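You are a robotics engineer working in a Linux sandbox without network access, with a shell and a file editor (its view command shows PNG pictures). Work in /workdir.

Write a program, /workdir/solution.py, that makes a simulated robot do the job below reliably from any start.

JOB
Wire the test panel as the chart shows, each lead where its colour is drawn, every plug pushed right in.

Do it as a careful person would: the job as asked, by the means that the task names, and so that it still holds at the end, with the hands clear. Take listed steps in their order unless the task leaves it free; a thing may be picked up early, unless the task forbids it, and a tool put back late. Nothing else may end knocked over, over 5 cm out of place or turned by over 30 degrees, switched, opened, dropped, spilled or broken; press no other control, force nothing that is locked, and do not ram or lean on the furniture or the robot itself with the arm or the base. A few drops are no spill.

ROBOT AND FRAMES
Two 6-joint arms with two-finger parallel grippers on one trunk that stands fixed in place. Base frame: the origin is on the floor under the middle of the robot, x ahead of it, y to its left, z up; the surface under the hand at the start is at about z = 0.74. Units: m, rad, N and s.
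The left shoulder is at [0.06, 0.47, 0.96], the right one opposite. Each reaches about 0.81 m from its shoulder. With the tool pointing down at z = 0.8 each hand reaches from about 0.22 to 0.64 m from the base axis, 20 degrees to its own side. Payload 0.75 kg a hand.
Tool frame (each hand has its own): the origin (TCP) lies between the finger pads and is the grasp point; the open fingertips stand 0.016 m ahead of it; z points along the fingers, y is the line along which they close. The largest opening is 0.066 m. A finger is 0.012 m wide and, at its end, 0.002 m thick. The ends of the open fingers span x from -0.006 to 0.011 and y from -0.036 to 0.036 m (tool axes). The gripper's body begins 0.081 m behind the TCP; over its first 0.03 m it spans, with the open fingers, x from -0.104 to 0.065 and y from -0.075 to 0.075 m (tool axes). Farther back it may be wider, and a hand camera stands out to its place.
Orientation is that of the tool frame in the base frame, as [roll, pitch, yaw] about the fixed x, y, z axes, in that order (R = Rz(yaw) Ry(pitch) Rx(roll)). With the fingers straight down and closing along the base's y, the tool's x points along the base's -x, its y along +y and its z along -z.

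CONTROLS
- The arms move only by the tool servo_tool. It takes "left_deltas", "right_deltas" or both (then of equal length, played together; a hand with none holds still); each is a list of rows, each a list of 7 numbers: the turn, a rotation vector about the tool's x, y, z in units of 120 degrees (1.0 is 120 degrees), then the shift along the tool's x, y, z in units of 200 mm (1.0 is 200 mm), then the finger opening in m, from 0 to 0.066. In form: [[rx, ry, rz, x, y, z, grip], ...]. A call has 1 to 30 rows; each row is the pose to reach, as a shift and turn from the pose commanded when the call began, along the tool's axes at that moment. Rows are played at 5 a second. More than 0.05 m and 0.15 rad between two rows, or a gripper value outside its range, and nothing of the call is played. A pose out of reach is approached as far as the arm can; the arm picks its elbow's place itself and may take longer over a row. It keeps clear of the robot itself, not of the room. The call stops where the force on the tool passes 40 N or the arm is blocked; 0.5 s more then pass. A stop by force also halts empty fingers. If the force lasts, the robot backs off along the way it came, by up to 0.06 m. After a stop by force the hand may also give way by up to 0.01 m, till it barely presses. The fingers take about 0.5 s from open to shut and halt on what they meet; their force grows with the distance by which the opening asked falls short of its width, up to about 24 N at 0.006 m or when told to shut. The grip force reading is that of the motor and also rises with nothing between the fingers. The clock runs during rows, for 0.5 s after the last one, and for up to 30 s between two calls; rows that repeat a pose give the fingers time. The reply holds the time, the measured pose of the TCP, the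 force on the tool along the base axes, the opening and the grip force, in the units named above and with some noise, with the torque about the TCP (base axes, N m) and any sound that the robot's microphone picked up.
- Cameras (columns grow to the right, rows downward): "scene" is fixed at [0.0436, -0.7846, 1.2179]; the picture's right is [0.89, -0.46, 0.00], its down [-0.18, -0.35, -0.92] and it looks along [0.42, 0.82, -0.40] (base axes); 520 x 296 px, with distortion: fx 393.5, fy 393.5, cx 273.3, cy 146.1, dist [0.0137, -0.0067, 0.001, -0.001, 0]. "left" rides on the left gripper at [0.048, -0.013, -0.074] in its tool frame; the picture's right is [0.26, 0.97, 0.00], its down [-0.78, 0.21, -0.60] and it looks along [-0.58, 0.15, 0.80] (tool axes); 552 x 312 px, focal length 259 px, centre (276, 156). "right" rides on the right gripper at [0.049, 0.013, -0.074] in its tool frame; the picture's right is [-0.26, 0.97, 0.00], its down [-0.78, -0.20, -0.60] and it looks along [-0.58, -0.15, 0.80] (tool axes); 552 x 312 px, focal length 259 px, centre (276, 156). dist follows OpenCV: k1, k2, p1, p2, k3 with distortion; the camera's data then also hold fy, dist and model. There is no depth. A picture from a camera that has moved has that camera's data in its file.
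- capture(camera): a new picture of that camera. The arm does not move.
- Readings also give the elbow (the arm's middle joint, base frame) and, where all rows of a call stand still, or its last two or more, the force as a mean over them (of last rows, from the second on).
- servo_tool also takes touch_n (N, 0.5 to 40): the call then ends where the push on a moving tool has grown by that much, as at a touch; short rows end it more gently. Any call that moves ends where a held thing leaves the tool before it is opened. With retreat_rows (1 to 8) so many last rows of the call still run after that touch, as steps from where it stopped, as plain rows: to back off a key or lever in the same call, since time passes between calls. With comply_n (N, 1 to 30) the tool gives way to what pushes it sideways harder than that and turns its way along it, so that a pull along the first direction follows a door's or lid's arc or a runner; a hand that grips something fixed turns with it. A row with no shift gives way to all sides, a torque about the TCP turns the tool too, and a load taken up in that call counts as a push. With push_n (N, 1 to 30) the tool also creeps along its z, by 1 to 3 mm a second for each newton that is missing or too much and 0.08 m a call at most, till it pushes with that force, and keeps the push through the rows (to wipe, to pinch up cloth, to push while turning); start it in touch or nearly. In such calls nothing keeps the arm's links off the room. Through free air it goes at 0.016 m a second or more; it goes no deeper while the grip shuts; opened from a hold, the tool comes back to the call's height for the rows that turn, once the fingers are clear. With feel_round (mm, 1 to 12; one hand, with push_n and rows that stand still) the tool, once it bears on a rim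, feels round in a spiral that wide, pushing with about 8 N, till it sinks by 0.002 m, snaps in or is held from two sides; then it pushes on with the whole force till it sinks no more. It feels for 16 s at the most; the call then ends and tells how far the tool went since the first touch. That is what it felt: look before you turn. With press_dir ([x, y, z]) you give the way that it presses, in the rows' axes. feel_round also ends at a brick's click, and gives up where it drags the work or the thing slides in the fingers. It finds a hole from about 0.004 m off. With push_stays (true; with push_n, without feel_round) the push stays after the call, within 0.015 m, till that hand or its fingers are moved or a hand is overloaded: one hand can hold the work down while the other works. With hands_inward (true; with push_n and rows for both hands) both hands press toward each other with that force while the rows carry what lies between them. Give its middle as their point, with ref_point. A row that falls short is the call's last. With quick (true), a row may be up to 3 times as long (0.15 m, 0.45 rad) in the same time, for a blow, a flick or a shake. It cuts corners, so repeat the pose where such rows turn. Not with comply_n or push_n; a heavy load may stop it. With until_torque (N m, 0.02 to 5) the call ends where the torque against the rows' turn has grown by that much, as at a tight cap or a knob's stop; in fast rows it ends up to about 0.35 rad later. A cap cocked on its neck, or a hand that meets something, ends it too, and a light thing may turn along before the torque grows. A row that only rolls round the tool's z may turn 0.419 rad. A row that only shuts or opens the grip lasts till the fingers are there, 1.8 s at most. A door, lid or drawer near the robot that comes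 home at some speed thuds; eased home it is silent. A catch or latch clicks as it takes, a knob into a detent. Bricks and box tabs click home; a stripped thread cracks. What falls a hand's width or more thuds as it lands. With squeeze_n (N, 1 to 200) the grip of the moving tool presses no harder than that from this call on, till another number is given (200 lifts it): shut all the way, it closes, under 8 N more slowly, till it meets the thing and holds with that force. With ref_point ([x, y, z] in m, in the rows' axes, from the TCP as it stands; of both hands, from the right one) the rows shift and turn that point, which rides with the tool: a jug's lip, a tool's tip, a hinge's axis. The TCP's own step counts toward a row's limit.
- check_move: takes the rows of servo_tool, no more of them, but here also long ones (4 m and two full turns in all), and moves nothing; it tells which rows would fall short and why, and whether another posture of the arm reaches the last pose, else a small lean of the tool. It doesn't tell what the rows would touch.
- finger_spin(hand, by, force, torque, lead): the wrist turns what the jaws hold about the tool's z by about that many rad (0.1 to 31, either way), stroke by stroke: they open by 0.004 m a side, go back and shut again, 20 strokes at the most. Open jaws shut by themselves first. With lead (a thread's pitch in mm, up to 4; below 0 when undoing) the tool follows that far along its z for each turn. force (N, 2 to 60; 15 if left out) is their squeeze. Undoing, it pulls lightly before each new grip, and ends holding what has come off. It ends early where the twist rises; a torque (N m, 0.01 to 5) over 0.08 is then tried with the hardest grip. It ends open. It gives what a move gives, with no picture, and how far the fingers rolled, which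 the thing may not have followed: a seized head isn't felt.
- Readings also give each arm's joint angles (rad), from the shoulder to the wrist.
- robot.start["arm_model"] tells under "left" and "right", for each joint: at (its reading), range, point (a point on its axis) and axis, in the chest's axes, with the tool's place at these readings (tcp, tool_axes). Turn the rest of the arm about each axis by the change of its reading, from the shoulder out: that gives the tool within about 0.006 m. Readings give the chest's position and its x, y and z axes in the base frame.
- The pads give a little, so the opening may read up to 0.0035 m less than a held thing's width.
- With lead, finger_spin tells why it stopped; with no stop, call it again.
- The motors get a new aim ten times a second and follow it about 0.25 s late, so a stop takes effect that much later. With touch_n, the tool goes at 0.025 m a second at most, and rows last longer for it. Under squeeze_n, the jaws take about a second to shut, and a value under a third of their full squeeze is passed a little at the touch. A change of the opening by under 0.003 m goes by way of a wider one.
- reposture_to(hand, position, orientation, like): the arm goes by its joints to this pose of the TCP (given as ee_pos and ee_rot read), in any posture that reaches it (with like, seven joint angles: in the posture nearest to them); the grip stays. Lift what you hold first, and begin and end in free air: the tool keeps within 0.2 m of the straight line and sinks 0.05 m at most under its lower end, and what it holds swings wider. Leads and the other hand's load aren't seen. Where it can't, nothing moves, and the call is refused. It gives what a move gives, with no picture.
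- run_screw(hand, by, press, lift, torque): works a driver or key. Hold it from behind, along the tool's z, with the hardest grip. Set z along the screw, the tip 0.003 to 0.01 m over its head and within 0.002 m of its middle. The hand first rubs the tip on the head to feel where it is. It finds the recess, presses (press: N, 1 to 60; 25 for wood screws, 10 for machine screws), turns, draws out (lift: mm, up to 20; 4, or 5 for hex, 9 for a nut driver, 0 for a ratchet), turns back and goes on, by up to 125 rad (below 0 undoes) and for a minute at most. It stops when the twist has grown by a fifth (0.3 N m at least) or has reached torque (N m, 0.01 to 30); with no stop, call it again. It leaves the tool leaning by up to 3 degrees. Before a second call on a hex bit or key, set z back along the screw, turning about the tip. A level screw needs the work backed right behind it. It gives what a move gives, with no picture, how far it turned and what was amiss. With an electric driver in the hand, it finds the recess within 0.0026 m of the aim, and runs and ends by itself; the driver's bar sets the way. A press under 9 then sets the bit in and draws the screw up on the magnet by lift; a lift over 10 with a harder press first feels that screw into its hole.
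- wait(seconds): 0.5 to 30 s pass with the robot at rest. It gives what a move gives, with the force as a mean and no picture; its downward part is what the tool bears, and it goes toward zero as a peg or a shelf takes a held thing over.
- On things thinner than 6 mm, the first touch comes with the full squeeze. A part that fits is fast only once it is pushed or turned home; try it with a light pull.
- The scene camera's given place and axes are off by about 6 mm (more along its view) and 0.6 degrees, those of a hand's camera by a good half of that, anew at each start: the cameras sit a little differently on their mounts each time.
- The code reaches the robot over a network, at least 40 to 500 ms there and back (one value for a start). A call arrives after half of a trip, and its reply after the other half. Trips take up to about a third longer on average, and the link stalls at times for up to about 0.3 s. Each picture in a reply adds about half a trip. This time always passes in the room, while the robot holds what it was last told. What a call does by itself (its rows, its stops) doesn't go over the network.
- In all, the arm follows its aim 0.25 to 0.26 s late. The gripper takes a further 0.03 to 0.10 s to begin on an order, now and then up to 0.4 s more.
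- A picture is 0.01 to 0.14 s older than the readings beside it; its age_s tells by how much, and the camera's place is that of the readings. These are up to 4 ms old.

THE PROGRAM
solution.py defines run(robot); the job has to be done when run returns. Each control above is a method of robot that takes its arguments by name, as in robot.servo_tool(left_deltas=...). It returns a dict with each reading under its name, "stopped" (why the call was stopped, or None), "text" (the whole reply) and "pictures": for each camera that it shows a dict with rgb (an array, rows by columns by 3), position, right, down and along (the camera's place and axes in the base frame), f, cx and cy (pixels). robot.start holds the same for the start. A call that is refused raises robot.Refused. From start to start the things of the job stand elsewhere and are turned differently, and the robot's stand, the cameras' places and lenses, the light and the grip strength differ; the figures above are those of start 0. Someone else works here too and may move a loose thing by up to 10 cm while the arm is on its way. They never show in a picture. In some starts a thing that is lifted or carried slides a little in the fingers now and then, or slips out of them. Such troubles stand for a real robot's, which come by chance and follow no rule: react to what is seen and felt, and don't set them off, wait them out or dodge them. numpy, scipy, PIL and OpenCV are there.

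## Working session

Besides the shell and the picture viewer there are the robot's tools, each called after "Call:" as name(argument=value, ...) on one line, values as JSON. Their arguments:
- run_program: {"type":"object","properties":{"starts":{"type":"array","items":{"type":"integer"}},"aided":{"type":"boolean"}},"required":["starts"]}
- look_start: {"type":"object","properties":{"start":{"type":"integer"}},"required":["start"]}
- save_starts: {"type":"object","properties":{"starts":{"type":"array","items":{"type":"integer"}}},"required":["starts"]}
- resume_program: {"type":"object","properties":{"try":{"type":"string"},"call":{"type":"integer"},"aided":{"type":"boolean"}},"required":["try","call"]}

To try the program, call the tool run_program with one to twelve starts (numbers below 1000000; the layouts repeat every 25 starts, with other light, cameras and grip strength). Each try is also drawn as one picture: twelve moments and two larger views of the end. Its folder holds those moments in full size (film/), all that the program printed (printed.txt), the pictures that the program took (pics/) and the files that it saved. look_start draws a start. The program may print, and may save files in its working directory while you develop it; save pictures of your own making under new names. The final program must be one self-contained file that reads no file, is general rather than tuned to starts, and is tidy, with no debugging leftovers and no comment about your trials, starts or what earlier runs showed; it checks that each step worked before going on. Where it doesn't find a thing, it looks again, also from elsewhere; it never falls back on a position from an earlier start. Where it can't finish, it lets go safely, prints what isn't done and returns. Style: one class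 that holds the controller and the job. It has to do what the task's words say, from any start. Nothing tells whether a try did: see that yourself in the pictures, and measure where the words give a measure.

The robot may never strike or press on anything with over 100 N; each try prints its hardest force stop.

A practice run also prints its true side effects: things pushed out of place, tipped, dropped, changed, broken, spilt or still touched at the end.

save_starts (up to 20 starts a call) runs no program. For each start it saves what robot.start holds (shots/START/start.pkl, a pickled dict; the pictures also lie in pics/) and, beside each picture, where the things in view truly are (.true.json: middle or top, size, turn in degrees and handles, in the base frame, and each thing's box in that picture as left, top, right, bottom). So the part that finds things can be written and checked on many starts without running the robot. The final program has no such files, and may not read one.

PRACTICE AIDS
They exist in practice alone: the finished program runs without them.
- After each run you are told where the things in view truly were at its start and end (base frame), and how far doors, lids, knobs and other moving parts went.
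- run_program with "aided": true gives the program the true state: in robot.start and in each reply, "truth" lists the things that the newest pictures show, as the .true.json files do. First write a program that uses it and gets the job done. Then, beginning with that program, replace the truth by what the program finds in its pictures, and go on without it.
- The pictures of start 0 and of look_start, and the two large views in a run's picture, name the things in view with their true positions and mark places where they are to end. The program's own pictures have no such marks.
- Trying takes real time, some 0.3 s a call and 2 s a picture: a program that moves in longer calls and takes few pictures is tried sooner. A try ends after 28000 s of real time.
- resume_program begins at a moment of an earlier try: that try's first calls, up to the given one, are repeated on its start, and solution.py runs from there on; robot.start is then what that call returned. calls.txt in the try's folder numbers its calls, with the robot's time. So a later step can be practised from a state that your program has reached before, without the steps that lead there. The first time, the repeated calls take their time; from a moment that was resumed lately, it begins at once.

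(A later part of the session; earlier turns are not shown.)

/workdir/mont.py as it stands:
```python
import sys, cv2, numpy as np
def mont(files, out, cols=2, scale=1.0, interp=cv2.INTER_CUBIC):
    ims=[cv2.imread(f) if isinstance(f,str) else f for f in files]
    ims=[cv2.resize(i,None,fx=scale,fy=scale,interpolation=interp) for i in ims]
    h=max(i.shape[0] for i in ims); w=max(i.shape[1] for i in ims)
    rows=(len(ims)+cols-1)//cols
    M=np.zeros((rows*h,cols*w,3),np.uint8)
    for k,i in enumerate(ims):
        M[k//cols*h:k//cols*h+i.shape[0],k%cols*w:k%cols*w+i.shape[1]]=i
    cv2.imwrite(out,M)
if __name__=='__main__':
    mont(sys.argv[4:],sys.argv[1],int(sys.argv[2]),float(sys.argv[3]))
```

```bash
cd /workdir; sed -n 1680,2064p wiring.py
```

```text
    def lay_down(self, arm, lead):
        """Lays the held plug where the hand that is to go on with it can take it."""
        other = self.other(arm)
        choices = self.choices(other if self.duties(other, lead) and not other.held else arm, lead, (48, 55))
        options = []
        for cost, pose, q, plug in sorted(self.resting_places(arm, lead), key=lambda place: place[0]):
            if len(options) < 80 and self.room(*pose, AROUND)[0] > 0.002:
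                options.append((cost + min(self.best_grasp(plug, choices).cost, 8)
                                + 0.3 * lead.mishaps * self.random.random(), pose, q, plug))
        if not options:
            raise Trouble("there is no place to lay a plug down")
        cost, (position, axes), q, plug = min(options, key=lambda option: option[0])
        self.note("lay", arm.name, cost, plug.middle, plug.axis, axes[:, 2], axes @ arm.held.axis, len(options))
        self.come_level()
        if not other.held:
            self.take_turn(arm.name)
        self.travel({arm.name: self.shifted(arm, q, position[2] + 0.03)}, 0.1)
        self.look(arm)
        self.line(arm, position, axes, speed=0.05, push=0)
        self.let_go(arm, AROUND)
        lead.place = plug.middle

    def meeting_place(self):
        """Where a plug hangs for a hand to take it: in front of the panel, in reach of both."""
        return np.array([np.clip(self.panel[0] - FACE[0] - 0.04, 0.32, 0.35), 0, self.panel[2] + 0.16])

    def held_at(self, arm, position, tilt):
        """A posture at a place with the fingers leaning away from the shoulder, by about a tilt."""
        for change in (0, -8, -16, -24, -32):
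            q = self.easy_posture(arm, position, self.facing(arm, position, tilt + change))
            if q is not None:
                return q
        return self.within_reach(arm, position, self.facing(arm, position, 30))

    def beside(self, arm):
        """A posture next to the meeting place."""
        return self.held_at(arm, self.meeting_place() + [0, 0.07 * arm.side, 0.03], 45)

    def come_level(self):
        """Brings hands that are one over the other side by side, swinging the cable clear of the lower one."""
        low, high = sorted(self.arms.values(), key=lambda arm: self.tool(arm)[0][2])
        (bottom, facing), (top, axes) = self.tool(low), self.tool(high)
        if top[2] < bottom[2] + 0.15 or not (low.held and high.held):
            return
        ahead, length = unit(facing[:, 2] * [1, 1, 0]), np.linalg.norm(top - bottom)
        tries = []
        for back, aside in ((0.05, 0.15), (0.04, 0.17), (0.06, 0.12)):
            lows = [self.within_reach(low, bottom - back * ahead, facing)] * 2 + [self.beside(low)]
            places = [top[:2], top[:2] + [0, 0.08 * high.side],
                      self.tool_at(low, lows[2])[0][:2] + [0.03, aside * high.side]]
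            highs = []
            for place, q in zip(places, lows):
                anchor = self.tool_at(low, q)[0]
                height = np.sqrt(max(length ** 2 - np.sum((place - anchor[:2]) ** 2), 0))
                highs.append(self.within_reach(high, np.r_[place, anchor[2] + height], axes))
            tries.append(self.route({high.name: highs + [self.beside(high)], low.name: lows + lows[-1:]}))
        self.follow(max(tries, key=lambda paths: min(self.clearance(paths), 0.01)))

    def hang(self, arm, shake):
        """Lifts a lead by one plug till the other hangs at the meeting place, the cable on the inner side."""
        other, place = self.other(arm), self.meeting_place()
        top = self.held_at(arm, place + [0.015, 0.03 * arm.side, 0.248], 55)
        top[5] = -0.6
        if other.held:
            self.come_level()
            self.travel({each.name: self.beside(each) for each in (arm, other)})
            self.follow(self.route({
                arm.name: [self.shifted(arm, arm.q, place[2] + 0.19), top],
                other.name: [self.shifted(other, other.q, 0), self.held_at(other, place - 0.012 * UP, 45)]}))
            self.let_go(other)
        else:
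            if other.side * self.tool(other)[0][1] < 0.15:
                self.park(other)
            here = self.tool(arm)[0]
            down = self.held_at(arm, np.r_[min(here[0], 0.45), here[1], self.panel[2] + 0.26], 12)
            spun = np.r_[down[:5], -1.3]
            down[5] = np.clip(arm.q[5] + arm.q[3], *(arm.limits[:, 5] + [0.15, -0.15]))
            high = self.held_at(arm, self.tool_at(arm, down)[0] + 0.12 * UP, 55)
            high[5] = -2.6 if shake else top[5]
            self.follow(self.route({arm.name: [self.shifted(arm, arm.q, self.panel[2] + ABOVE), down, spun, high, top]}))

    def views_near(self, grasp, tree):
        """Yields pictures of a plug in the air, taken a little way back from a planned grasp."""
        arm, target = grasp.arm, grasp.plug.middle
        offset, mounting = self.camera_mount(arm)
        wanted = unit(target - grasp.position - grasp.axes @ offset)
        options, sights = [], []
        for azimuth, tilt in product(range(-130, 131, 10), (15, 30, 45)):
            axes = leaning(azimuth, tilt)
            sight = axes @ mounting @ unit(np.array([0, -0.15, 1]))
            position = target - 0.2 * sight - axes @ offset
            q = self.easy_posture(arm, position, axes)
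            if q is not None and self.room(position, axes, OPEN)[0] > 0.03 \
                    and self.gap(tree, position, axes, OPEN) > 0.025:
                options.append((np.linalg.norm(sight - wanted) + 0.5 * self.strain(q) - tilt / 100, q, sight))
        arm.grip = OPEN
        for _, q, sight in sorted(options, key=lambda option: option[0]):
            if all(np.linalg.norm(unit(sight[:2]) - unit(other[:2])) > 0.4 for other in sights):
                self.travel({arm.name: q}, 0 if sights else ABOVE)
                sights.append(sight)
                yield self.look(arm)

    def take_hanging(self, holder, lead):
        """Has the other hand find and take the plug that hangs below an arm."""
        arm, place = self.other(holder), self.meeting_place()
        choices = self.choices(arm, lead, (40, 45, 50, 70, 90, 110))
        tree = self.hand_tree(*self.tool(holder), 2 * RADIUS, holder.held)
        plug = SimpleNamespace(middle=place, axis=UP, cable=place + 0.125 * UP)
        grasp = self.best_grasp(plug, choices[:3], tree, 0.3 * lead.mishaps)
        views = []
        for view, merit in zip(self.views_near(grasp, tree), (None, 0.55, 0.45, 0.4)):
            views.append(view)
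            if merit:
                plug = self.find_hanging(views, lead, place)
                self.note("in air", plug.middle, plug.axis, plug.merits, plug.support, "cable", 1000 * (plug.cable - plug.middle))
                if plug.merit > merit and plug.support.mean() > 0.6 * merit:
                    break
        else:
            raise Trouble("a plug was not seen in the air")
        grasp = self.best_grasp(plug, choices, tree, 0.1 * lead.mishaps, grasp.axes)
        if grasp.cost == np.inf:
            raise Trouble("a plug hangs where the other hand cannot take it")
        self.note("air grasp", arm.name, grasp.cost, self.angle_of(grasp), grasp.axis[1], grasp.axes[:, 2], self.cable_room(arm, grasp.plug, grasp.position, grasp.axes))
        arm.grip, arm.drift = grasp.opening, np.zeros(6)
        stops = [self.easy_posture(arm, grasp.position + (APPROACH + back * np.array([1, 1, 0])) * grasp.retreat,
                                   grasp.axes) for back in (0.05, 0.025, 0)]
        self.follow(self.route({arm.name: [q for q in stops if q is not None]}))
        self.take(grasp, self.sight_again(plug, lead, [self.look(arm)] + views), lead)
        self.check_hold(arm, self.look(arm), True)

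    def unplug(self, lead, number):
        """Pulls a plug out again, so as to get at the other end of its lead."""
        arm, held = self.take_turn(lead.hands[number]), self.grasped(45)
        del self.seated[number]
        azimuth = self.way_in(arm, held, number, 0.2 * lead.mishaps)[1]
        self.seated[number] = lead
        if azimuth is None:
            raise Trouble("a plug cannot be reached")
        arm.grip = CLEAR
        position, axes = self.over(held, number, azimuth, -PIN)
        self.travel({arm.name: self.within_reach(arm, position + APPROACH * unit(0.4 * UP - axes[:, 2]), axes)})
        self.draw_out(arm, held, number, azimuth)

    def draw_out(self, arm, held, number, azimuth):
        """Grasps a seated plug from a few centimetres off and pulls it out of its socket."""
        position, axes = self.over(held, number, azimuth, -PIN)
        for back in (0.015, 0, 0):
            self.look(arm)
            self.line(arm, position - back * axes[:, 2], axes, speed=0.05)
        try:
            self.shut(arm, held, self.seated[number])
            self.check_hold(arm, self.look(arm), True)
            for pull in (6, 12):
                self.line(arm, self.tool(arm)[0] + 0.022 * UP, speed=0.03, push=-pull)
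                self.check_hold(arm, self.look(arm), True)
                if self.tip_from(arm, number)[2] > -0.002:
                    del self.seated[number]
                    return
            raise Trouble("a plug did not come out")
        except Trouble:
            self.let_go(arm)
            raise

    # ------------------------------------------------------------------ inserting

    def measure_hold(self, arm):
        """Measures how the plug sits between the fingers with both cameras."""
        views = [self.look(arm), self.look(self.other(arm))]
        self.check_hold(arm, views[0])
        if self.holds(views[1].arm):
            self.check_hold(views[1].arm, views[1])
        if not all(view.fixed for view in views):
            return self.note("no stereo", [view.fixed for view in views])
        position, axes = self.tool(arm)
        plug = self.placed(arm.held, position, axes)
        for _ in range(2):
            plug = self.fit_plug(views, plug.tip, plug.axis, np.diag([0.002] * 3 + [0.06] * 3) ** 2)
        held = SimpleNamespace(tip=axes.T @ (plug.tip - position), axis=axes.T @ plug.axis)
        self.note("stereo", 1000 * held.tip, self.angle_of(held), plug.support, "moved", 1000 * (held.tip - arm.held.tip))
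        if plug.support.min() > 0.12:
            arm.held = held

    def tip_from(self, arm, number):
        return self.placed(arm.held, *self.tool(arm)).tip - self.on_panel(SOCKETS[number])

    def dip(self, arm, number, azimuth):
        """Lines the pin up with a socket and lowers it by the shoulder alone; tells if it went in."""
        slope = self.jacobian(arm, arm.q, arm.held.tip)[:3, 1]
        height = self.tip_from(arm, number)[2]
        for tolerance in np.linspace(0.0005, 0.0014, 7):
            height = 0.009 if height < 0.0025 else min(height - 0.001, 0.007)
            position, axes = self.over(arm.held, number, azimuth, 0)
            self.line(arm, position + slope * height / slope[2], axes, speed=0.05)
            tip = self.tip_from(arm, number)
            height, miss = tip[2], np.linalg.norm(tip - slope * tip[2] / slope[2])
            if miss < tolerance and height < 0.0085:
                break
        self.note("hover", 1000 * tip, 1000 * miss, 1000 * tolerance)
        return self.sink(arm, number)

    def sink(self, arm, number):
        """Lowers the pin by the shoulder alone; tells if it went into the socket."""
        slope = self.jacobian(arm, arm.q, arm.held.tip)[2, 1]
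        change = np.array([0, -(self.tip_from(arm, number)[2] + 0.007) / slope, 0, 0, 0, 0])
        self.follow({arm.name: [arm.q + share * change for share in (0.33, 0.66, 1)]}, hold=2, push=0)
        self.note("dip", 1000 * self.tip_from(arm, number), self.reply[arm.name + "_ft_force"])
        return self.tip_from(arm, number)[2] < -0.003

    def rub(self, arm, number, azimuth, radius):
        """Slides the pin's tip round on the face, pressing lightly; tells if it fell into the socket."""
        position, axes = self.over(arm.held, number, azimuth, -0.002)
        shares = np.linspace(0.08, 1, 24)
        spiral = radius * np.sqrt(shares) * np.exp(4j * np.pi * shares)
        self.follow({arm.name: [self.posture(arm, position + [z.real, z.imag, 0], axes)
                                for z in np.r_[spiral, spiral[-1] / 2, 0]]}, push=1.6)
        self.note("rub", 1000 * self.tip_from(arm, number), self.reply[arm.name + "_ft_force"])
        return self.sink(arm, number)

    def push_home(self, arm, number, azimuth):
        """Pushes a plug whose pin is in the socket's mouth; tells if it snapped in or else stands a pull."""
        snaps = self.snaps
        for depth, push in ((0.011, 0), (0.014, 3), (0.016, 7), (0.016, 11), (0.016, 14)):
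            self.line(arm, *self.over(arm.held, number, azimuth, -depth), speed=0.02, push=push)
            if self.snaps == snaps and push != 3:
                self.check_hold(arm, self.look(arm))
            tip = self.tip_from(arm, number)
            self.note("push", push, 1000 * tip, self.reply[arm.name + "_ft_force"])
            if self.snaps > snaps and push > 10:
                return True
            if self.snaps == snaps and (tip[2] > (-0.005 if push else -0.0035) or np.linalg.norm(tip[:2]) > 0.005):
                return False
        if tip[2] > -0.0135:
            return False
        self.line(arm, self.tool(arm)[0] + 0.002 * UP, speed=0.02, push=-6)
        self.check_hold(arm, self.look(arm))
        self.note("pull", 1000 * self.tip_from(arm, number), self.reply[arm.name + "_ft_force"])
        fast = self.tip_from(arm, number)[2] < -0.0125
        if fast:
            self.line(arm, *self.over(arm.held, number, azimuth, -0.016), speed=0.02, push=9)
        return fast

    def stand_off(self, view, lead, number):
        """How far a close picture shows a plug standing out of its socket."""
        rises = np.arange(-0.002, 0.016, 0.00025)
        tips = self.on_panel(SOCKETS[number]) + (rises - PIN)[:, None] * UP
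        along, end, like = OUTLINE[:, 0], OUTLINE[:, 3], self.likeness(view, lead)
        uv, normals, weights = self.outline(view, tips, np.tile(UP, (len(rises), 1)))
        weights *= (along >= PIN) * np.where((end != 0) | (along > BARREL), 1, 0.3) * (sample(view.fingers, uv) == 0)
        step = np.linalg.norm(sample(view.smooth, uv + normals) - sample(view.smooth, uv - normals), axis=-1)
        own = sample(like, uv - 2 * normals) - 0.5 * sample(like, uv + 2 * normals)
        scores = (weights * step / (step + 25) * (0.6 + own)).sum(axis=-1) - 100 * np.abs(rises)
        self.note("SEAT", number, view.fixed, 1000 * rises[scores.argmax()], scores.max(), scores[6:11].max())
        return rises[scores.argmax()] if view.fixed else 0

    def insert(self, arm, lead, number):
        """Guides the held plug into a socket, with the other hand's camera looking on, and lets go."""
        other = self.other(arm)
        azimuth = self.way_in(arm, arm.held, number, 0.2 * lead.mishaps)[1]
        if not other.held:
            other.grip = OPEN
        goals = {arm.name: self.within_reach(arm, *self.over(arm.held, number, azimuth, 0.03)),
                 other.name: self.lookout(other, number, self.over(arm.held, number, azimuth, 0))}
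        self.note("insert", number, arm.name, azimuth)
        self.come_level()
        self.travel(goals)
        planned = arm.held
        self.check_hold(arm, self.look(arm), True)
        for attempt in range(5):
            if abs(self.angle_of(arm.held) - self.angle_of(planned)) > 5 \
                    and self.room(*self.over(arm.held, number, azimuth, -PIN), CLEAR)[0] < -0.006:
                raise Trouble("a plug has swung in the fingers")
            self.line(arm, *self.over(arm.held, number, azimuth, 0.012), speed=0.06, push=0 if attempt else None)
            self.measure_hold(arm)
            entered = self.dip(arm, number, azimuth) or self.rub(arm, number, azimuth, 0.0022 + 0.0003 * attempt)
            if entered and self.push_home(arm, number, azimuth):
                self.seated[number], held = lead, arm.held
                self.let_go(arm)
                if lead.mishaps < 4 and all(self.stand_off(self.look(arm), lead, number) > 0.0016 for _ in range(2)):
                    self.draw_out(arm, held, number, azimuth)
                    raise Trouble("a plug did not go right in")
                return
            self.line(arm, self.tool(arm)[0] + (0.008 - self.tip_from(arm, number)[2]) * UP, speed=0.05, push=0)
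        lead.awkward = arm.held
        raise Trouble("a plug did not go into its socket")

    # ------------------------------------------------------------------------ job

    def advance(self, lead):
        """Does the next step toward connecting a lead."""
        done = [number for number in lead.sockets if number in self.seated]
        holders = [arm for arm in self.arms.values() if self.holds(arm)]
        jobs = [(number, arm) for arm in holders for number in self.duties(arm, lead)
                if arm.held is not lead.awkward and self.way_in(arm, arm.held, number)[0] < np.inf]
        if done and not holders and lead.searches >= 2:
            self.unplug(lead, done[0])
            lead.searches = 0
        elif not holders:
            lead.searches += bool(done)
            self.pick_up(lead)
        elif len(done + holders) < 2 or not (done or jobs):
            holder = min(holders, key=lambda arm: len(self.duties(arm, lead)))
            self.hang(holder, lead.mishaps > 0)
            self.take_hanging(holder, lead)
        elif jobs:
            number, arm = max(jobs, key=lambda job: SOCKETS[job[0], 0])
            self.insert(arm, lead, number)
        else:
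            self.lay_down(holders[0], lead)

    def recover(self):
        """Opens the hands that hold nothing and lifts those that are low."""
        for arm in self.arms.values():
            try:
                if not self.holds(arm) and arm.grip < CLEAR:
                    self.set_grip(arm, CLEAR)
                position, axes = self.tool(arm)
                if position[2] < self.panel[2] + 0.06 or not arm.held:
                    way = UP if arm.held else UP * (position[2] < self.panel[2] + 0.06) - axes[:, 2]
                    self.line(arm, position + 0.05 * unit(way), push=0)
            except Trouble as trouble:
                self.note(trouble)

    def connect(self, lead):
        """Seats both plugs of a lead, taking up the work again after a mishap."""
        self.share_out(lead, self.seated, self.all_ways(lead.sockets))
        self.note('share', lead.hands)
        lead.mishaps, lead.searches, lead.awkward = 0, 0, None
        for _ in range(30):
            if all(number in self.seated for number in lead.sockets) or lead.mishaps > 8:
                return
            try:
                self.advance(lead)
            except Trouble as trouble:
                self.note("TROUBLE", trouble)
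                lead.mishaps += 1
                self.recover()
            self.mark(lead.sockets)

    def put_down(self, lead):
        """Lays down what the hands still hold of a lead, and opens them."""
        for arm in self.arms.values():
            try:
                if self.holds(arm):
                    self.lay_down(arm, lead)
            except Trouble as trouble:
                self.note(trouble)
        for arm in self.arms.values():
            if arm.grip < CLEAR:
                self.set_grip(arm, CLEAR)
                arm.held = None

    def inspect(self):
        """Looks over the panel, and strikes out the plugs that are not in their sockets."""
        seated, self.seated = self.seated, {}
        views = []
        try:
            for spot in ((0, 0.06, 0), (0, -0.06, 0)):
                self.seated = seated
                views += [view for view in islice(self.views_of(self.on_panel(np.array(spot))), 2) if view.fixed]
            self.seated = {}
            bare = [self.match_marks(view, 3)[0] for view in views]
        finally:
            self.seated = seated
        for number, lead in list(seated.items()):
            socket = self.on_panel(SOCKETS[number])
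            merits = self.plug_merit(views, [self.likeness(view, lead) for view in views],
                                     socket[None] + (MIDDLE - PIN) * UP, UP[None]).ravel()
            empty = [(np.linalg.norm(marks - socket, axis=1) < 0.001).any() for marks in bare]
            self.note("inspect", number, merits, empty)
            if any(empty) and merits.max() < 0.45:
                del seated[number]

    def wire(self):
        """Does the whole job."""
        self.survey()
        self.read_chart()
        self.take_stock()
        self.plan()
        for _ in range(3):
            for lead in self.leads:
                self.connect(lead)
                self.put_down(lead)
            self.inspect()
            if len(self.seated) == len(SOCKETS):
                return
```

```bash
cd /workdir; cat dev/job.py; echo ------; cat dev/harness.py; echo ------; cat ed.py; echo ------; cat mk.py; echo -----; cat dry.py; echo ----; cat lg.py
```

```text
LEADS = 9; MAXT = 7
def experiment(d):
    if d.panel is None:
        d.survey(); d.read_chart(); d.take_stock(); d.leads.sort(key=d.order)
        d.note('PLACES', [(l.sockets, None if l.place is None else l.place.round(3).tolist()) for l in d.leads]); d.mark('stock')
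    try:
        for lead in [l for l in d.leads if not all(n in d.seated for n in l.sockets)][:LEADS]:
            d.connect(lead); d.put_down(lead); d.save()
        d.inspect(); d.mark('end')
        for a in d.arms.values(): d.park(a)
    finally:
        print('SEATED', sorted(d.seated), 'troubles', getattr(d, 'troubles', 0), 'cpu', round(time.process_time()))
------

# ---- development harness
import pickle, time, base64, zlib, traceback, copy
np.set_printoptions(precision=4, suppress=True, linewidth=220)
def _fmt(w):
    if isinstance(w, (float, np.floating)): return '%.4g' % w
    if isinstance(w, np.ndarray) and w.dtype.kind == 'f': return '[' + ' '.join('%.4g' % round(v, 4 if np.abs(w).max() < 1.5 else 1) for v in w.ravel()) + ']'
    return str(w)
class Abort(Exception): pass
class Dev(Wiring):
    def __init__(s, robot):
        s.log = []; s.meta = {}; s.ncall = 0; s.t0 = time.time(); s.states = {}
        if 'left' in robot.start['pictures'] and 'right' in robot.start['pictures'] and 'arm_model' in robot.start: super().__init__(robot)
        else: s.robot, s.reply = robot, robot.start
    quiet = False
    def note(s, *w, **k):
        if s.quiet or (w and isinstance(w[0], str) and w[0] in globals().get('MUTE', ())): return
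        line = ' '.join(['%4d %5.0f %5.0f' % (s.ncall, s.reply['t'], time.time()-s.t0)] + [_fmt(x) for x in w])
        if getattr(s.robot, 'offline', False) is True: print(line)
        else:
            with open('notes.txt', 'a') as f: print(line, file=f)
        if w and isinstance(w[0], str) and w[0] == 'TROUBLE':
            s.troubles = getattr(s, 'troubles', 0) + 1
            if globals().get('MAXT'):
                s.snap('scene', 'left', 'right')
                if s.troubles >= MAXT: raise Abort()
    def call(s, name, **a):
        s.ncall += 1
        try:
            r = super().call(name, **a)
        except Trouble as e:
            if isinstance(e.__cause__, s.robot.Refused): s.log.append((name, a, e.args))
            raise
        c = dict(r); c['pictures'] = {k: {**p, 'rgb': cv2.imencode('.png', np.ascontiguousarray(p['rgb'][..., ::-1]))[1].tobytes()} for k, p in r.get('pictures', {}).items()}
        s.log.append((name, a, c))
        x = [l for l in r['text'].split('\n')[1:] if not any(k in l for k in ('_ee_', '_ft_', '_torque', '_width', 'gripper_force', 'joint angles', 'elbow', 'chest', 'joints allow', 'mean force', 'stops so far', 'truth'))]
        if x: s.note('REPLY', ' | '.join(x)[:260])
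        return r
    def look(s, arm, *a, **k):
        v = super().look(arm, *a, **k)
        s.meta[s.ncall] = {k: copy.deepcopy(x) for k, x in vars(v).items() if k not in ('rgb', 'grey', 'smooth', 'fingers', 'misfit')}; v.number = s.ncall
        return v
    def state(s):
        return {k: v for k, v in vars(s).items() if k not in ('robot', 'log', 'meta', 'states', 't0') and not callable(v)}
    def mark(s, name=None):
        s.states[s.ncall] = zlib.compress(pickle.dumps({**s.state(), 'reply': {**s.reply, 'pictures': {}}})); s.note('MARK', name)
    def load(s, blob):
        vars(s).update(pickle.loads(zlib.decompress(base64.b64decode(blob))))
        s.troubles = 0
        if getattr(s, 'chart', None) is None: s.chart = s.panel
        if not hasattr(s, 'random'): s.random = np.random.default_rng(0)
        for a in s.arms.values():
            if not hasattr(a, 'lead'): a.lead = LEAD.copy(); a.lead_spread = np.diag(LEAD_SPREAD**2)
    def save(s):
        if getattr(s.robot, 'offline', False) is not True:
            pickle.dump(dict(start=s.robot.start, log=s.log, states=s.states, meta=s.meta, first=s.ncall-len(s.log), blob=globals().get('BLOB')), open('log.pkl', 'wb'))
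    def where(s, arm, tag=''):
        p, R = s.tool(arm); s.note(tag, arm.name, 'tool', p, 'z', R[:, 2], 'q', arm.q.round(2), 'F', s.reply[arm.name+'_ft_force'], 'w', s.reply[arm.name+'_width'])
    def snap(s, *cams):
        for c in cams: s.call('capture', camera=c)
def run(robot):
    d = Dev(robot)
    if globals().get('BLOB'): d.load(BLOB)
    try:
        experiment(d)
    except Abort: print('aborted')
    finally:
        d.save()

cv2.setNumThreads(1)
------
class Ed:
    def __init__(s): s.s=open('/workdir/wiring.py').read()
    def rep(s,a,b,n=1):
        assert s.s.count(a)==n,(s.s.count(a),a); s.s=s.s.replace(a,b)
    def between(s,a,b,new):
        assert s.s.count(a)==1,(s.s.count(a),a)
        i=s.s.index(a); j=len(s.s) if b is None else s.s.index(b,i+1); s.s=s.s[:i]+new+s.s[j:]
    def method(s,name,new):
        import re
        m=re.search(r'^(    @staticmethod\n)?    def %s\('%name,s.s,re.M); assert m,name
        n=re.search(r'(?<=\n)(    (@staticmethod|def |# ---)|\S)',s.s[m.end():])
        j=m.end()+n.start() if n else len(s.s)
        s.s=s.s[:m.start()]+(new.strip('\n')+'\n\n' if new.strip() else '')+s.s[j:]
    def save(s): compile(s.s,'w','exec'); open('/workdir/wiring.py','w').write(s.s.rstrip('\n')+'\n')
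------
"""mk.py experiment [run call]: builds solution.py for development"""
import sys, pickle, base64
s=open('wiring.py').read()+open('dev/harness.py').read()+open('dev/lib1.py').read()+open(f'dev/{sys.argv[1]}.py').read()
if len(sys.argv)>2:
    d=pickle.load(open(f'runs/{sys.argv[2]}/log.pkl','rb')); print(sorted(d['states']))
    s+='\nBLOB = %r\n'%base64.b64encode(d['states'][int(sys.argv[3])]).decode()
open('solution.py','w').write(s)
-----
"""kinematic dry run of the planning"""
from off import *
import time, copy
def dry(shift, verbose=False):
    d,G=load('037_start0',43); S=G['SOCKETS']; UP=G['UP']; NS=SimpleNamespace; MID=G['MIDDLE']
    [setattr(a,'held',None) for a in d.arms.values()]; d.random=np.random.default_rng(0); d.reply=dict(d.reply); d.quiet=not verbose; d.mark=lambda *a:None
    sh=np.r_[shift,0]; d.panel=d.panel+np.r_[sh,0]; d.chart=d.panel
    homes={(7,16):(0.29,1),(9,15):(0.37,1),(3,4):(0.45,1),(8,17):(0.53,1),(10,13):(0.29,-1),(1,2):(0.37,-1),(11,14):(0.45,-1),(0,6):(0.53,-1),(5,12):(0.292,0)}
    st=NS(rows=0,lead=None,laid=None,step='',ev=[],worst={},cpu={})
    def rears():
        r=[d.placed(a.held,*d.tool(a)).rear for a in d.arms.values() if a.held]
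        if st.laid is not None: r.append(st.laid.middle+0.023*st.laid.axis)
        return r+[d.on_panel(S[n])+0.0365*UP for n in st.lead.sockets if n in d.seated] if st.lead else []
    def follow(paths,speed=0.2,hold=0,push=None):
        n=len(next(iter(paths.values()))); st.rows+=n+4
        for k in range(n):
            for h,p in paths.items(): d.arms[h].q=p[k]
            poses=[(*d.tool(a),a.grip if a.grip>0 else 0.011) for a in d.arms.values()]
            m=dict(room=min(d.room(*p)[0] for p in poses), gap=d.gap(d.hand_tree(*poses[0]),*poses[1]))
            r=rears(); m['slack']=0.29-max([np.linalg.norm(a-b) for a in r for b in r]+[0])
            m['q4']=min(a.q[4] for a in d.arms.values()); m['lim']=min(np.minimum(a.q-a.limits[0],a.limits[1]-a.q).min() for a in d.arms.values())
            for key,v in m.items():
                if v<st.worst.get(key,(9,))[0]: st.worst[key]=(v,st.step)
    d.follow=follow
    def set_grip(arm,o,**k): arm.grip=o; d.reply[arm.name+'_width']=o; st.rows+=6; return o
    d.set_grip=set_grip; d.look=lambda arm:None; d.check_hold=lambda *a:True; d.measure_hold=lambda a:None
    def locate(lead):
        if st.laid is not None:
            list(G['islice'](d.views_of(st.laid.middle),2)); p=st.laid; p.merit=1; p.tip=p.middle-MID*p.axis; return [p],[]
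        x,s=homes[lead.sockets]; y={1:0.18,-1:-0.24,0:0.03}[s]; ax=np.array([0,s or -1,0.]); 
        list(G['islice'](d.views_of(np.array([x,y,0.757])+sh),2))
        return [NS(tip=np.array([x+e,y,0.757])+sh-0.026*ax,axis=ax,middle=np.array([x+e,y,0.757])+sh+0.003*ax,merit=1) for e in (-0.02,0.02)],[]
    d.locate=locate
    def find_hanging(views,lead,near):
        h=next(a for a in d.arms.values() if a.held); p=d.placed(h.held,*d.tool(h))
        m=p.middle+np.array([-0.02,-0.03*h.side,-0.243]); st.ev.append('hang%s'%np.round(1000*(m-near)).astype(int))
        return NS(middle=m,tip=m-MID*UP,axis=UP,merit=1,merits=np.ones(1),support=np.ones(1),cable=m+[0.01,0,0.123])
    d.find_hanging=find_hanging; d.sight_again=lambda plug,*a:plug
    def take(g,plug,lead):
        d.line(g.arm,g.position,g.axes); g.arm.held=d.grasped(d.angle_of(g)); g.arm.grip=0; d.reply[g.arm.name+'_width']=0.011; st.laid=None
        st.ev.append('%s%d(%.1f)'%(g.arm.name[0].upper(),d.angle_of(g.arm.held),g.cost))
    d.take=take
    d.dip=lambda *a:True; d.stand_off=lambda *a:0; d.likeness=lambda *a:None
    def push_home(arm,n,az):
        d.line(arm,*d.over(arm.held,n,az,-0.0155)); st.ev.append('%s>%d@%d(%.1f)'%(arm.name[0].upper(),n,az,d.way_in(arm,arm.held,n)[0])); return True
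    d.push_home=push_home
    note=d.note
    def mynote(*w):
        if w and w[0]=='lay': st.next=NS(middle=w[3],axis=w[4]); st.ev.append('lay %s(%.1f) %s %s'%(w[1][0].upper(),w[2],(1000*(w[3]-d.panel[:3])).round().astype(int),w[4][:2].round(1)))
        note(*w)
    d.note=mynote
    for name in ('pick_up','hang','take_hanging','insert','lay_down'):
        def wrap(f,name=name):
            def g(*a,**k):
                old=st.step; st.step=name; t=time.process_time()
                try:
                    r=f(*a,**k)
                    if name=='lay_down': st.laid=st.next
                    return r
                except G['Trouble'] as e:
                    if not old: st.ev.append('!!%s:%s'%(name,e)); 
                    raise
                finally: st.step=old; st.cpu[name]=max(st.cpu.get(name,0),round(time.process_time()-t,1))
            return g
        setattr(d,name,wrap(getattr(d,name)))
    for l in d.leads: l.place=np.array([homes[l.sockets][0],{1:0.18,-1:-0.24,0:0.03}[homes[l.sockets][1]],0.757])+sh
    d.leads.sort(key=d.order); t0=time.time()
    for lead in d.leads:
        st.lead=lead; st.ev=[]; st.worst={}; r0=st.rows; st.laid=None
        d.connect(lead)
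        w=st.worst; bad=[f'{k} {w[k][0]:.3f} {w[k][1]}' for k,lim in dict(room=-0.002,gap=0.015,slack=0.04,q4=0.15,lim=0.1).items() if w[k][0]<lim]
        print(lead.sockets,' '.join(st.ev[:12]),'%ds'%((st.rows-r0)/5),bad or '')
        for a in d.arms.values(): a.held=None
    print('shift',shift,'sim',st.rows/5,'cpu',round(time.time()-t0),st.cpu)
if __name__=='__main__':
    shifts=[(x,y) for x in (0,0.05) for y in (-0.05,0,0.05,0.1)]
    for i in sys.argv[1:]: dry(shifts[int(i)])
----
"""lg.py RUN [from to] [all]: the log, shortened"""
import sys,re
run=sys.argv[1]; lo=int(sys.argv[2]) if len(sys.argv)>2 else 0; hi=int(sys.argv[3]) if len(sys.argv)>3 else 10**9
skip=sys.argv[4].split(',') if len(sys.argv)>4 else ['fix','stock','glance']
import os
f=f'/workdir/runs/{run}/notes.txt'
for l in open(f if os.path.exists(f) else f'/workdir/runs/{run}/printed.txt'):
    w=l.split()
    if len(w)>3 and w[0].isdigit():
        if not lo<=int(w[0])<=hi or w[3] in skip: continue
        l=re.sub(r'( \| )?stops so far: \d+, the hardest at \d+ N','',l)
        if l.split()[3:]==['REPLY']: continue
        l=l.replace('out of reach, approached as far as the arm can','SHORT')
        l=' '.join(w[:1]+l.split()[3:])
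    print(l.rstrip()[:190])
```

```bash
cd /workdir; cat off.py; echo -----; cat hs.py; echo; cat dev/lib1.py | head -50; ls runs | tail -12; df -h . | tail -1
```

```text
"""offline replay of a logged try with the present code"""
import pickle, sys, numpy as np, cv2, base64
class Done(Exception): pass
class Replay:
    offline=True
    class Refused(Exception): pass
    def __init__(s, run, at=None):
        s.d=pickle.load(open(f'/workdir/runs/{run}/log.pkl','rb')); s.start=s.d['start']; s.i=0 if at is None else at-s.d['first']
    def get(s,i):
        r=dict(s.d['log'][i][2]); r['pictures']={k:{**p,'rgb':cv2.imdecode(np.frombuffer(p['rgb'],np.uint8),1)[...,::-1]} for k,p in r['pictures'].items()}; return r
    def __getattr__(s,name):
        def f(**a):
            if s.i>=len(s.d['log']): raise Done('end')
            n,b,r=s.d['log'][s.i]
            if n!=name: raise Done(f'diverged at {s.i+s.d["first"]+1}: {name} vs {n}')
            s.i+=1
            if isinstance(r,tuple): raise s.Refused(*r)
            return s.get(s.i-1)
        return f
def load(run, at=None, exp=None):
    G={}; exec(compile(open('/workdir/wiring.py').read(),'wiring.py','exec'),G); exec(compile(open('/workdir/dev/harness.py').read(),'dev/harness.py','exec'),G)
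    exec(compile(open('/workdir/dev/lib1.py').read(),'dev/lib1.py','exec'),G)
    if exp: exec(compile(open(f'/workdir/dev/{exp}.py').read(),f'dev/{exp}.py','exec'),G)
    r=Replay(run,at); d=G['Dev'](r)
    if at is not None and at in r.d['states']:
        d.load(base64.b64encode(r.d['states'][at]))
        j=r.i-1
        while j>=0 and (r.d['log'][j][0]=='capture' or isinstance(r.d['log'][j][2],tuple)): j-=1
        if j>=0: d.reply=r.get(j)
    elif r.d['blob']: d.load(r.d['blob'])
    return d,G

from types import SimpleNamespace
from mont import mont
_L={}
def log(run):
    if run not in _L: _L[run]=pickle.load(open(f'/workdir/runs/{run}/log.pkl','rb'))
    return _L[run]
def pic(run,n):
    L=log(run); p=list(L['log'][n-1-L['first']][2]['pictures'].values())[0]
    return cv2.imdecode(np.frombuffer(p['rgb'],np.uint8),1)
def captures(run):
    L=log(run); return [(i+1+L['first'],e[1]['camera']) for i,e in enumerate(L['log']) if e[0]=='capture']
def view(run,n,d=None):
    v=SimpleNamespace(**log(run)['meta'][n]); v.rgb=np.ascontiguousarray(pic(run,n)[...,::-1],dtype=np.float32); v.grey=v.rgb.mean(2); v.smooth=cv2.GaussianBlur(v.rgb,(0,0),0.7); v.number=n; v.misfit=None
    if d: v.fingers=d.finger_mask(v).astype(np.float32)
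    return v
def show(run,ns,cols=3,scale=1.0,out='/workdir/v/a.png'):
    ims=[]
    for n in ns:
        im=pic(run,n).copy(); cv2.putText(im,str(n),(4,16),0,0.55,(0,255,255),2); ims.append(im)
    mont(ims,out,cols,scale)
def draw_plug(d,v,p,half=None,scale=4,gamma=1.0):
    uv,n,w=d.outline(v,p.tip,p.axis); c=d.project(v,p.tip+0.026*p.axis)
    half=half or int(0.034*v.f/np.linalg.norm(p.tip-v.position))
    M=np.array([[scale,0,(half-c[0])*scale],[0,scale,(half-c[1])*scale]]); s=2*half*scale
    im=cv2.warpAffine((255*(v.rgb[...,::-1]/255)**gamma).astype(np.uint8),M,(s,s),flags=cv2.INTER_CUBIC)
    for q,k in zip(uv,w): cv2.circle(im,tuple(np.round(M@np.r_[q,1]).astype(int).tolist()),2,(255,0,255) if k>0 else (0,255,255),-1)
    cv2.circle(im,tuple(np.round(M@np.r_[d.project(v,p.tip),1]).astype(int).tolist()),2,(0,0,255),-1)
    return im
if __name__=='__main__':
    run=sys.argv[1]
    if len(sys.argv)==2: print(captures(run))
    else:
        ns=[]
        for a in sys.argv[4:]:
            if '-' in a:
                lo,hi=map(int,a.split('-')); ns+=[n for n,c in captures(run) if lo<=n<=hi]
            else: ns.append(int(a))
        show(run,ns,int(sys.argv[2]),float(sys.argv[3]))
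-----
"""all pictures of a held plug by the holder's own camera"""
from off import *
import re, glob, os
def cases(runs):
    for run in runs:
        L=log(run); d,G=load(run,sorted(L['states'])[0]); d.quiet=True
        shares=[(int(l.split()[0]),int(re.search(r'share \{(\d+)',l).group(1))) for l in open(f'runs/{run}/notes.txt') if ' share ' in l]
        for n,m in sorted(L['meta'].items()):
            k=[s for c,s in shares if c<n]
            if not k: continue
            lead=next(l for l in d.leads if k[-1] in l.sockets)
            yield d,G,run,n,m,lead
        _L.pop(run,None)
from off import _L
RUNS=[f'{r}_start{s}' for r in ('038','039') for s in (0,8,21,6)]


cv2.setNumThreads(1)
def truth_held(d, arm):
    """true centre (mm, from the nearest socket's seated centre), yaw, tilt of the plug nearest the tool"""
    r = next((e[2] for e in d.log[::-1] if e[0] == 'capture'), {})
    th = r.get('truth') or []
    th = th.get('things', th) if isinstance(th, dict) else th
    p = d.tool(arm)[0]
    pl = [t for t in th if t['name'].endswith('plug')]
    if not pl: return None
    t = min(pl, key=lambda t: np.linalg.norm(np.array(t['centre']) - p))
    return t['centre'], t.get('yaw'), t.get('tilt')
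def tell(d, arm, k, tag=''):
    v = d.look(arm); local = d.hand_view(v)
    old = arm.held; d.quiet = True
    try: d.check_hold(arm, v, 6)
    except Trouble as t: d.quiet = False; d.note(t)
    d.quiet = False
    h = arm.held; arm.held = old
    p, R = d.tool(arm); s = d.on_panel(SOCKETS[k])
    d.note(tag, 'tip', (1000*(p+R@h.tip-s)).round(1), 'mid', (1000*(p+R@(h.tip+MIDDLE*h.axis)-s)).round(1), 'in hand', (1000*h.tip).round(1), round(d.angle_of(h), 1), 'F' if v.fixed else 'nofix', d.reply[arm.name+'_ft_force'], truth_held(d, arm))
    return h
def hover(d, arm, k, az, heights=(0.012, 0.004, 0.003, 0.003)):
    for height in heights:
        d.line(arm, *d.over(arm, k, az, height), speed=0.08)
        miss = d.sight_tip(arm, k)
        if height < 0.01 and np.linalg.norm(miss[:2]) < 0.0012: break
def stereo(d, arm, k, tag=''):
    other = next(a for a in d.arms.values() if a is not arm)
    v = d.look(arm); w = d.look(other); p, R = d.tool(arm); s = d.on_panel(SOCKETS[k])
    fit = d.fit_plug([v, w], p + R@arm.held.tip, R@arm.held.axis, np.diag([0.003]*3+[0.1]*3)**2)
    fit = d.fit_plug([v, w], fit.tip, fit.axis, np.diag([0.003]*3+[0.1]*3)**2)
    h = SimpleNamespace(tip=R.T@(fit.tip-p), axis=R.T@fit.axis)
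    d.note(tag, 'ST tip', (1000*(fit.tip-s)).round(1), 'lean', np.degrees(fit.axis[:2]).round(1), 'in hand', (1000*h.tip).round(1), round(d.angle_of(h), 1), fit.support.round(2), int(v.fixed), int(w.fixed), d.reply[arm.name+'_ft_force'], truth_held(d, arm))
    return h
def regrip(d, arm, k, az, angle=45):
    d.set_grip(arm, CLEAR); arm.held = d.grasped(angle)
    for _ in range(2):
        d.line(arm, *d.over(arm, k, az, -PIN-0.0007), speed=0.05); d.look(arm)
    d.set_grip(arm, 0.0); arm.held = stereo(d, arm, k, 'regrip')
def pull(d, arm):
    d.line(arm, d.tool(arm)[0] + 0.032*UP, speed=0.04)
def est(d, arm, k, s=0.0):
    p, R = d.tool(arm); return (1000*(p+R@(arm.held.tip+s*arm.held.axis)-d.on_panel(SOCKETS[k]))).round(1)
def feel(d, arm, share, push, radius):
    J = d.jacobian(arm, arm.q, PINCH)[:3]; way = unit(J @ (SOFTNESS*-J[2])); way = unit(share*way - (1-share)*UP)
    r = d.call('servo_tool', **{arm.name+'_deltas': [[0.0]*7]*2}, push_n=push, press_dir=[float(v) for v in arm.command[1].T@way], feel_round=radius)
    if not r['stopped']:
        up = [float(v) for v in arm.command[1].T@UP*0.02/0.2]
        r = d.call('servo_tool', **{arm.name+'_deltas': [[0.0]*3+up+[0.0]]}, touch_n=0.5)
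038_start0
038_start21
038_start6
038_start8
039_start0
039_start21
039_start6
039_start8
040_start0
040_start2
040_start21
040_start8
/dev/vda        252G  4.0G   78G   5% /
```

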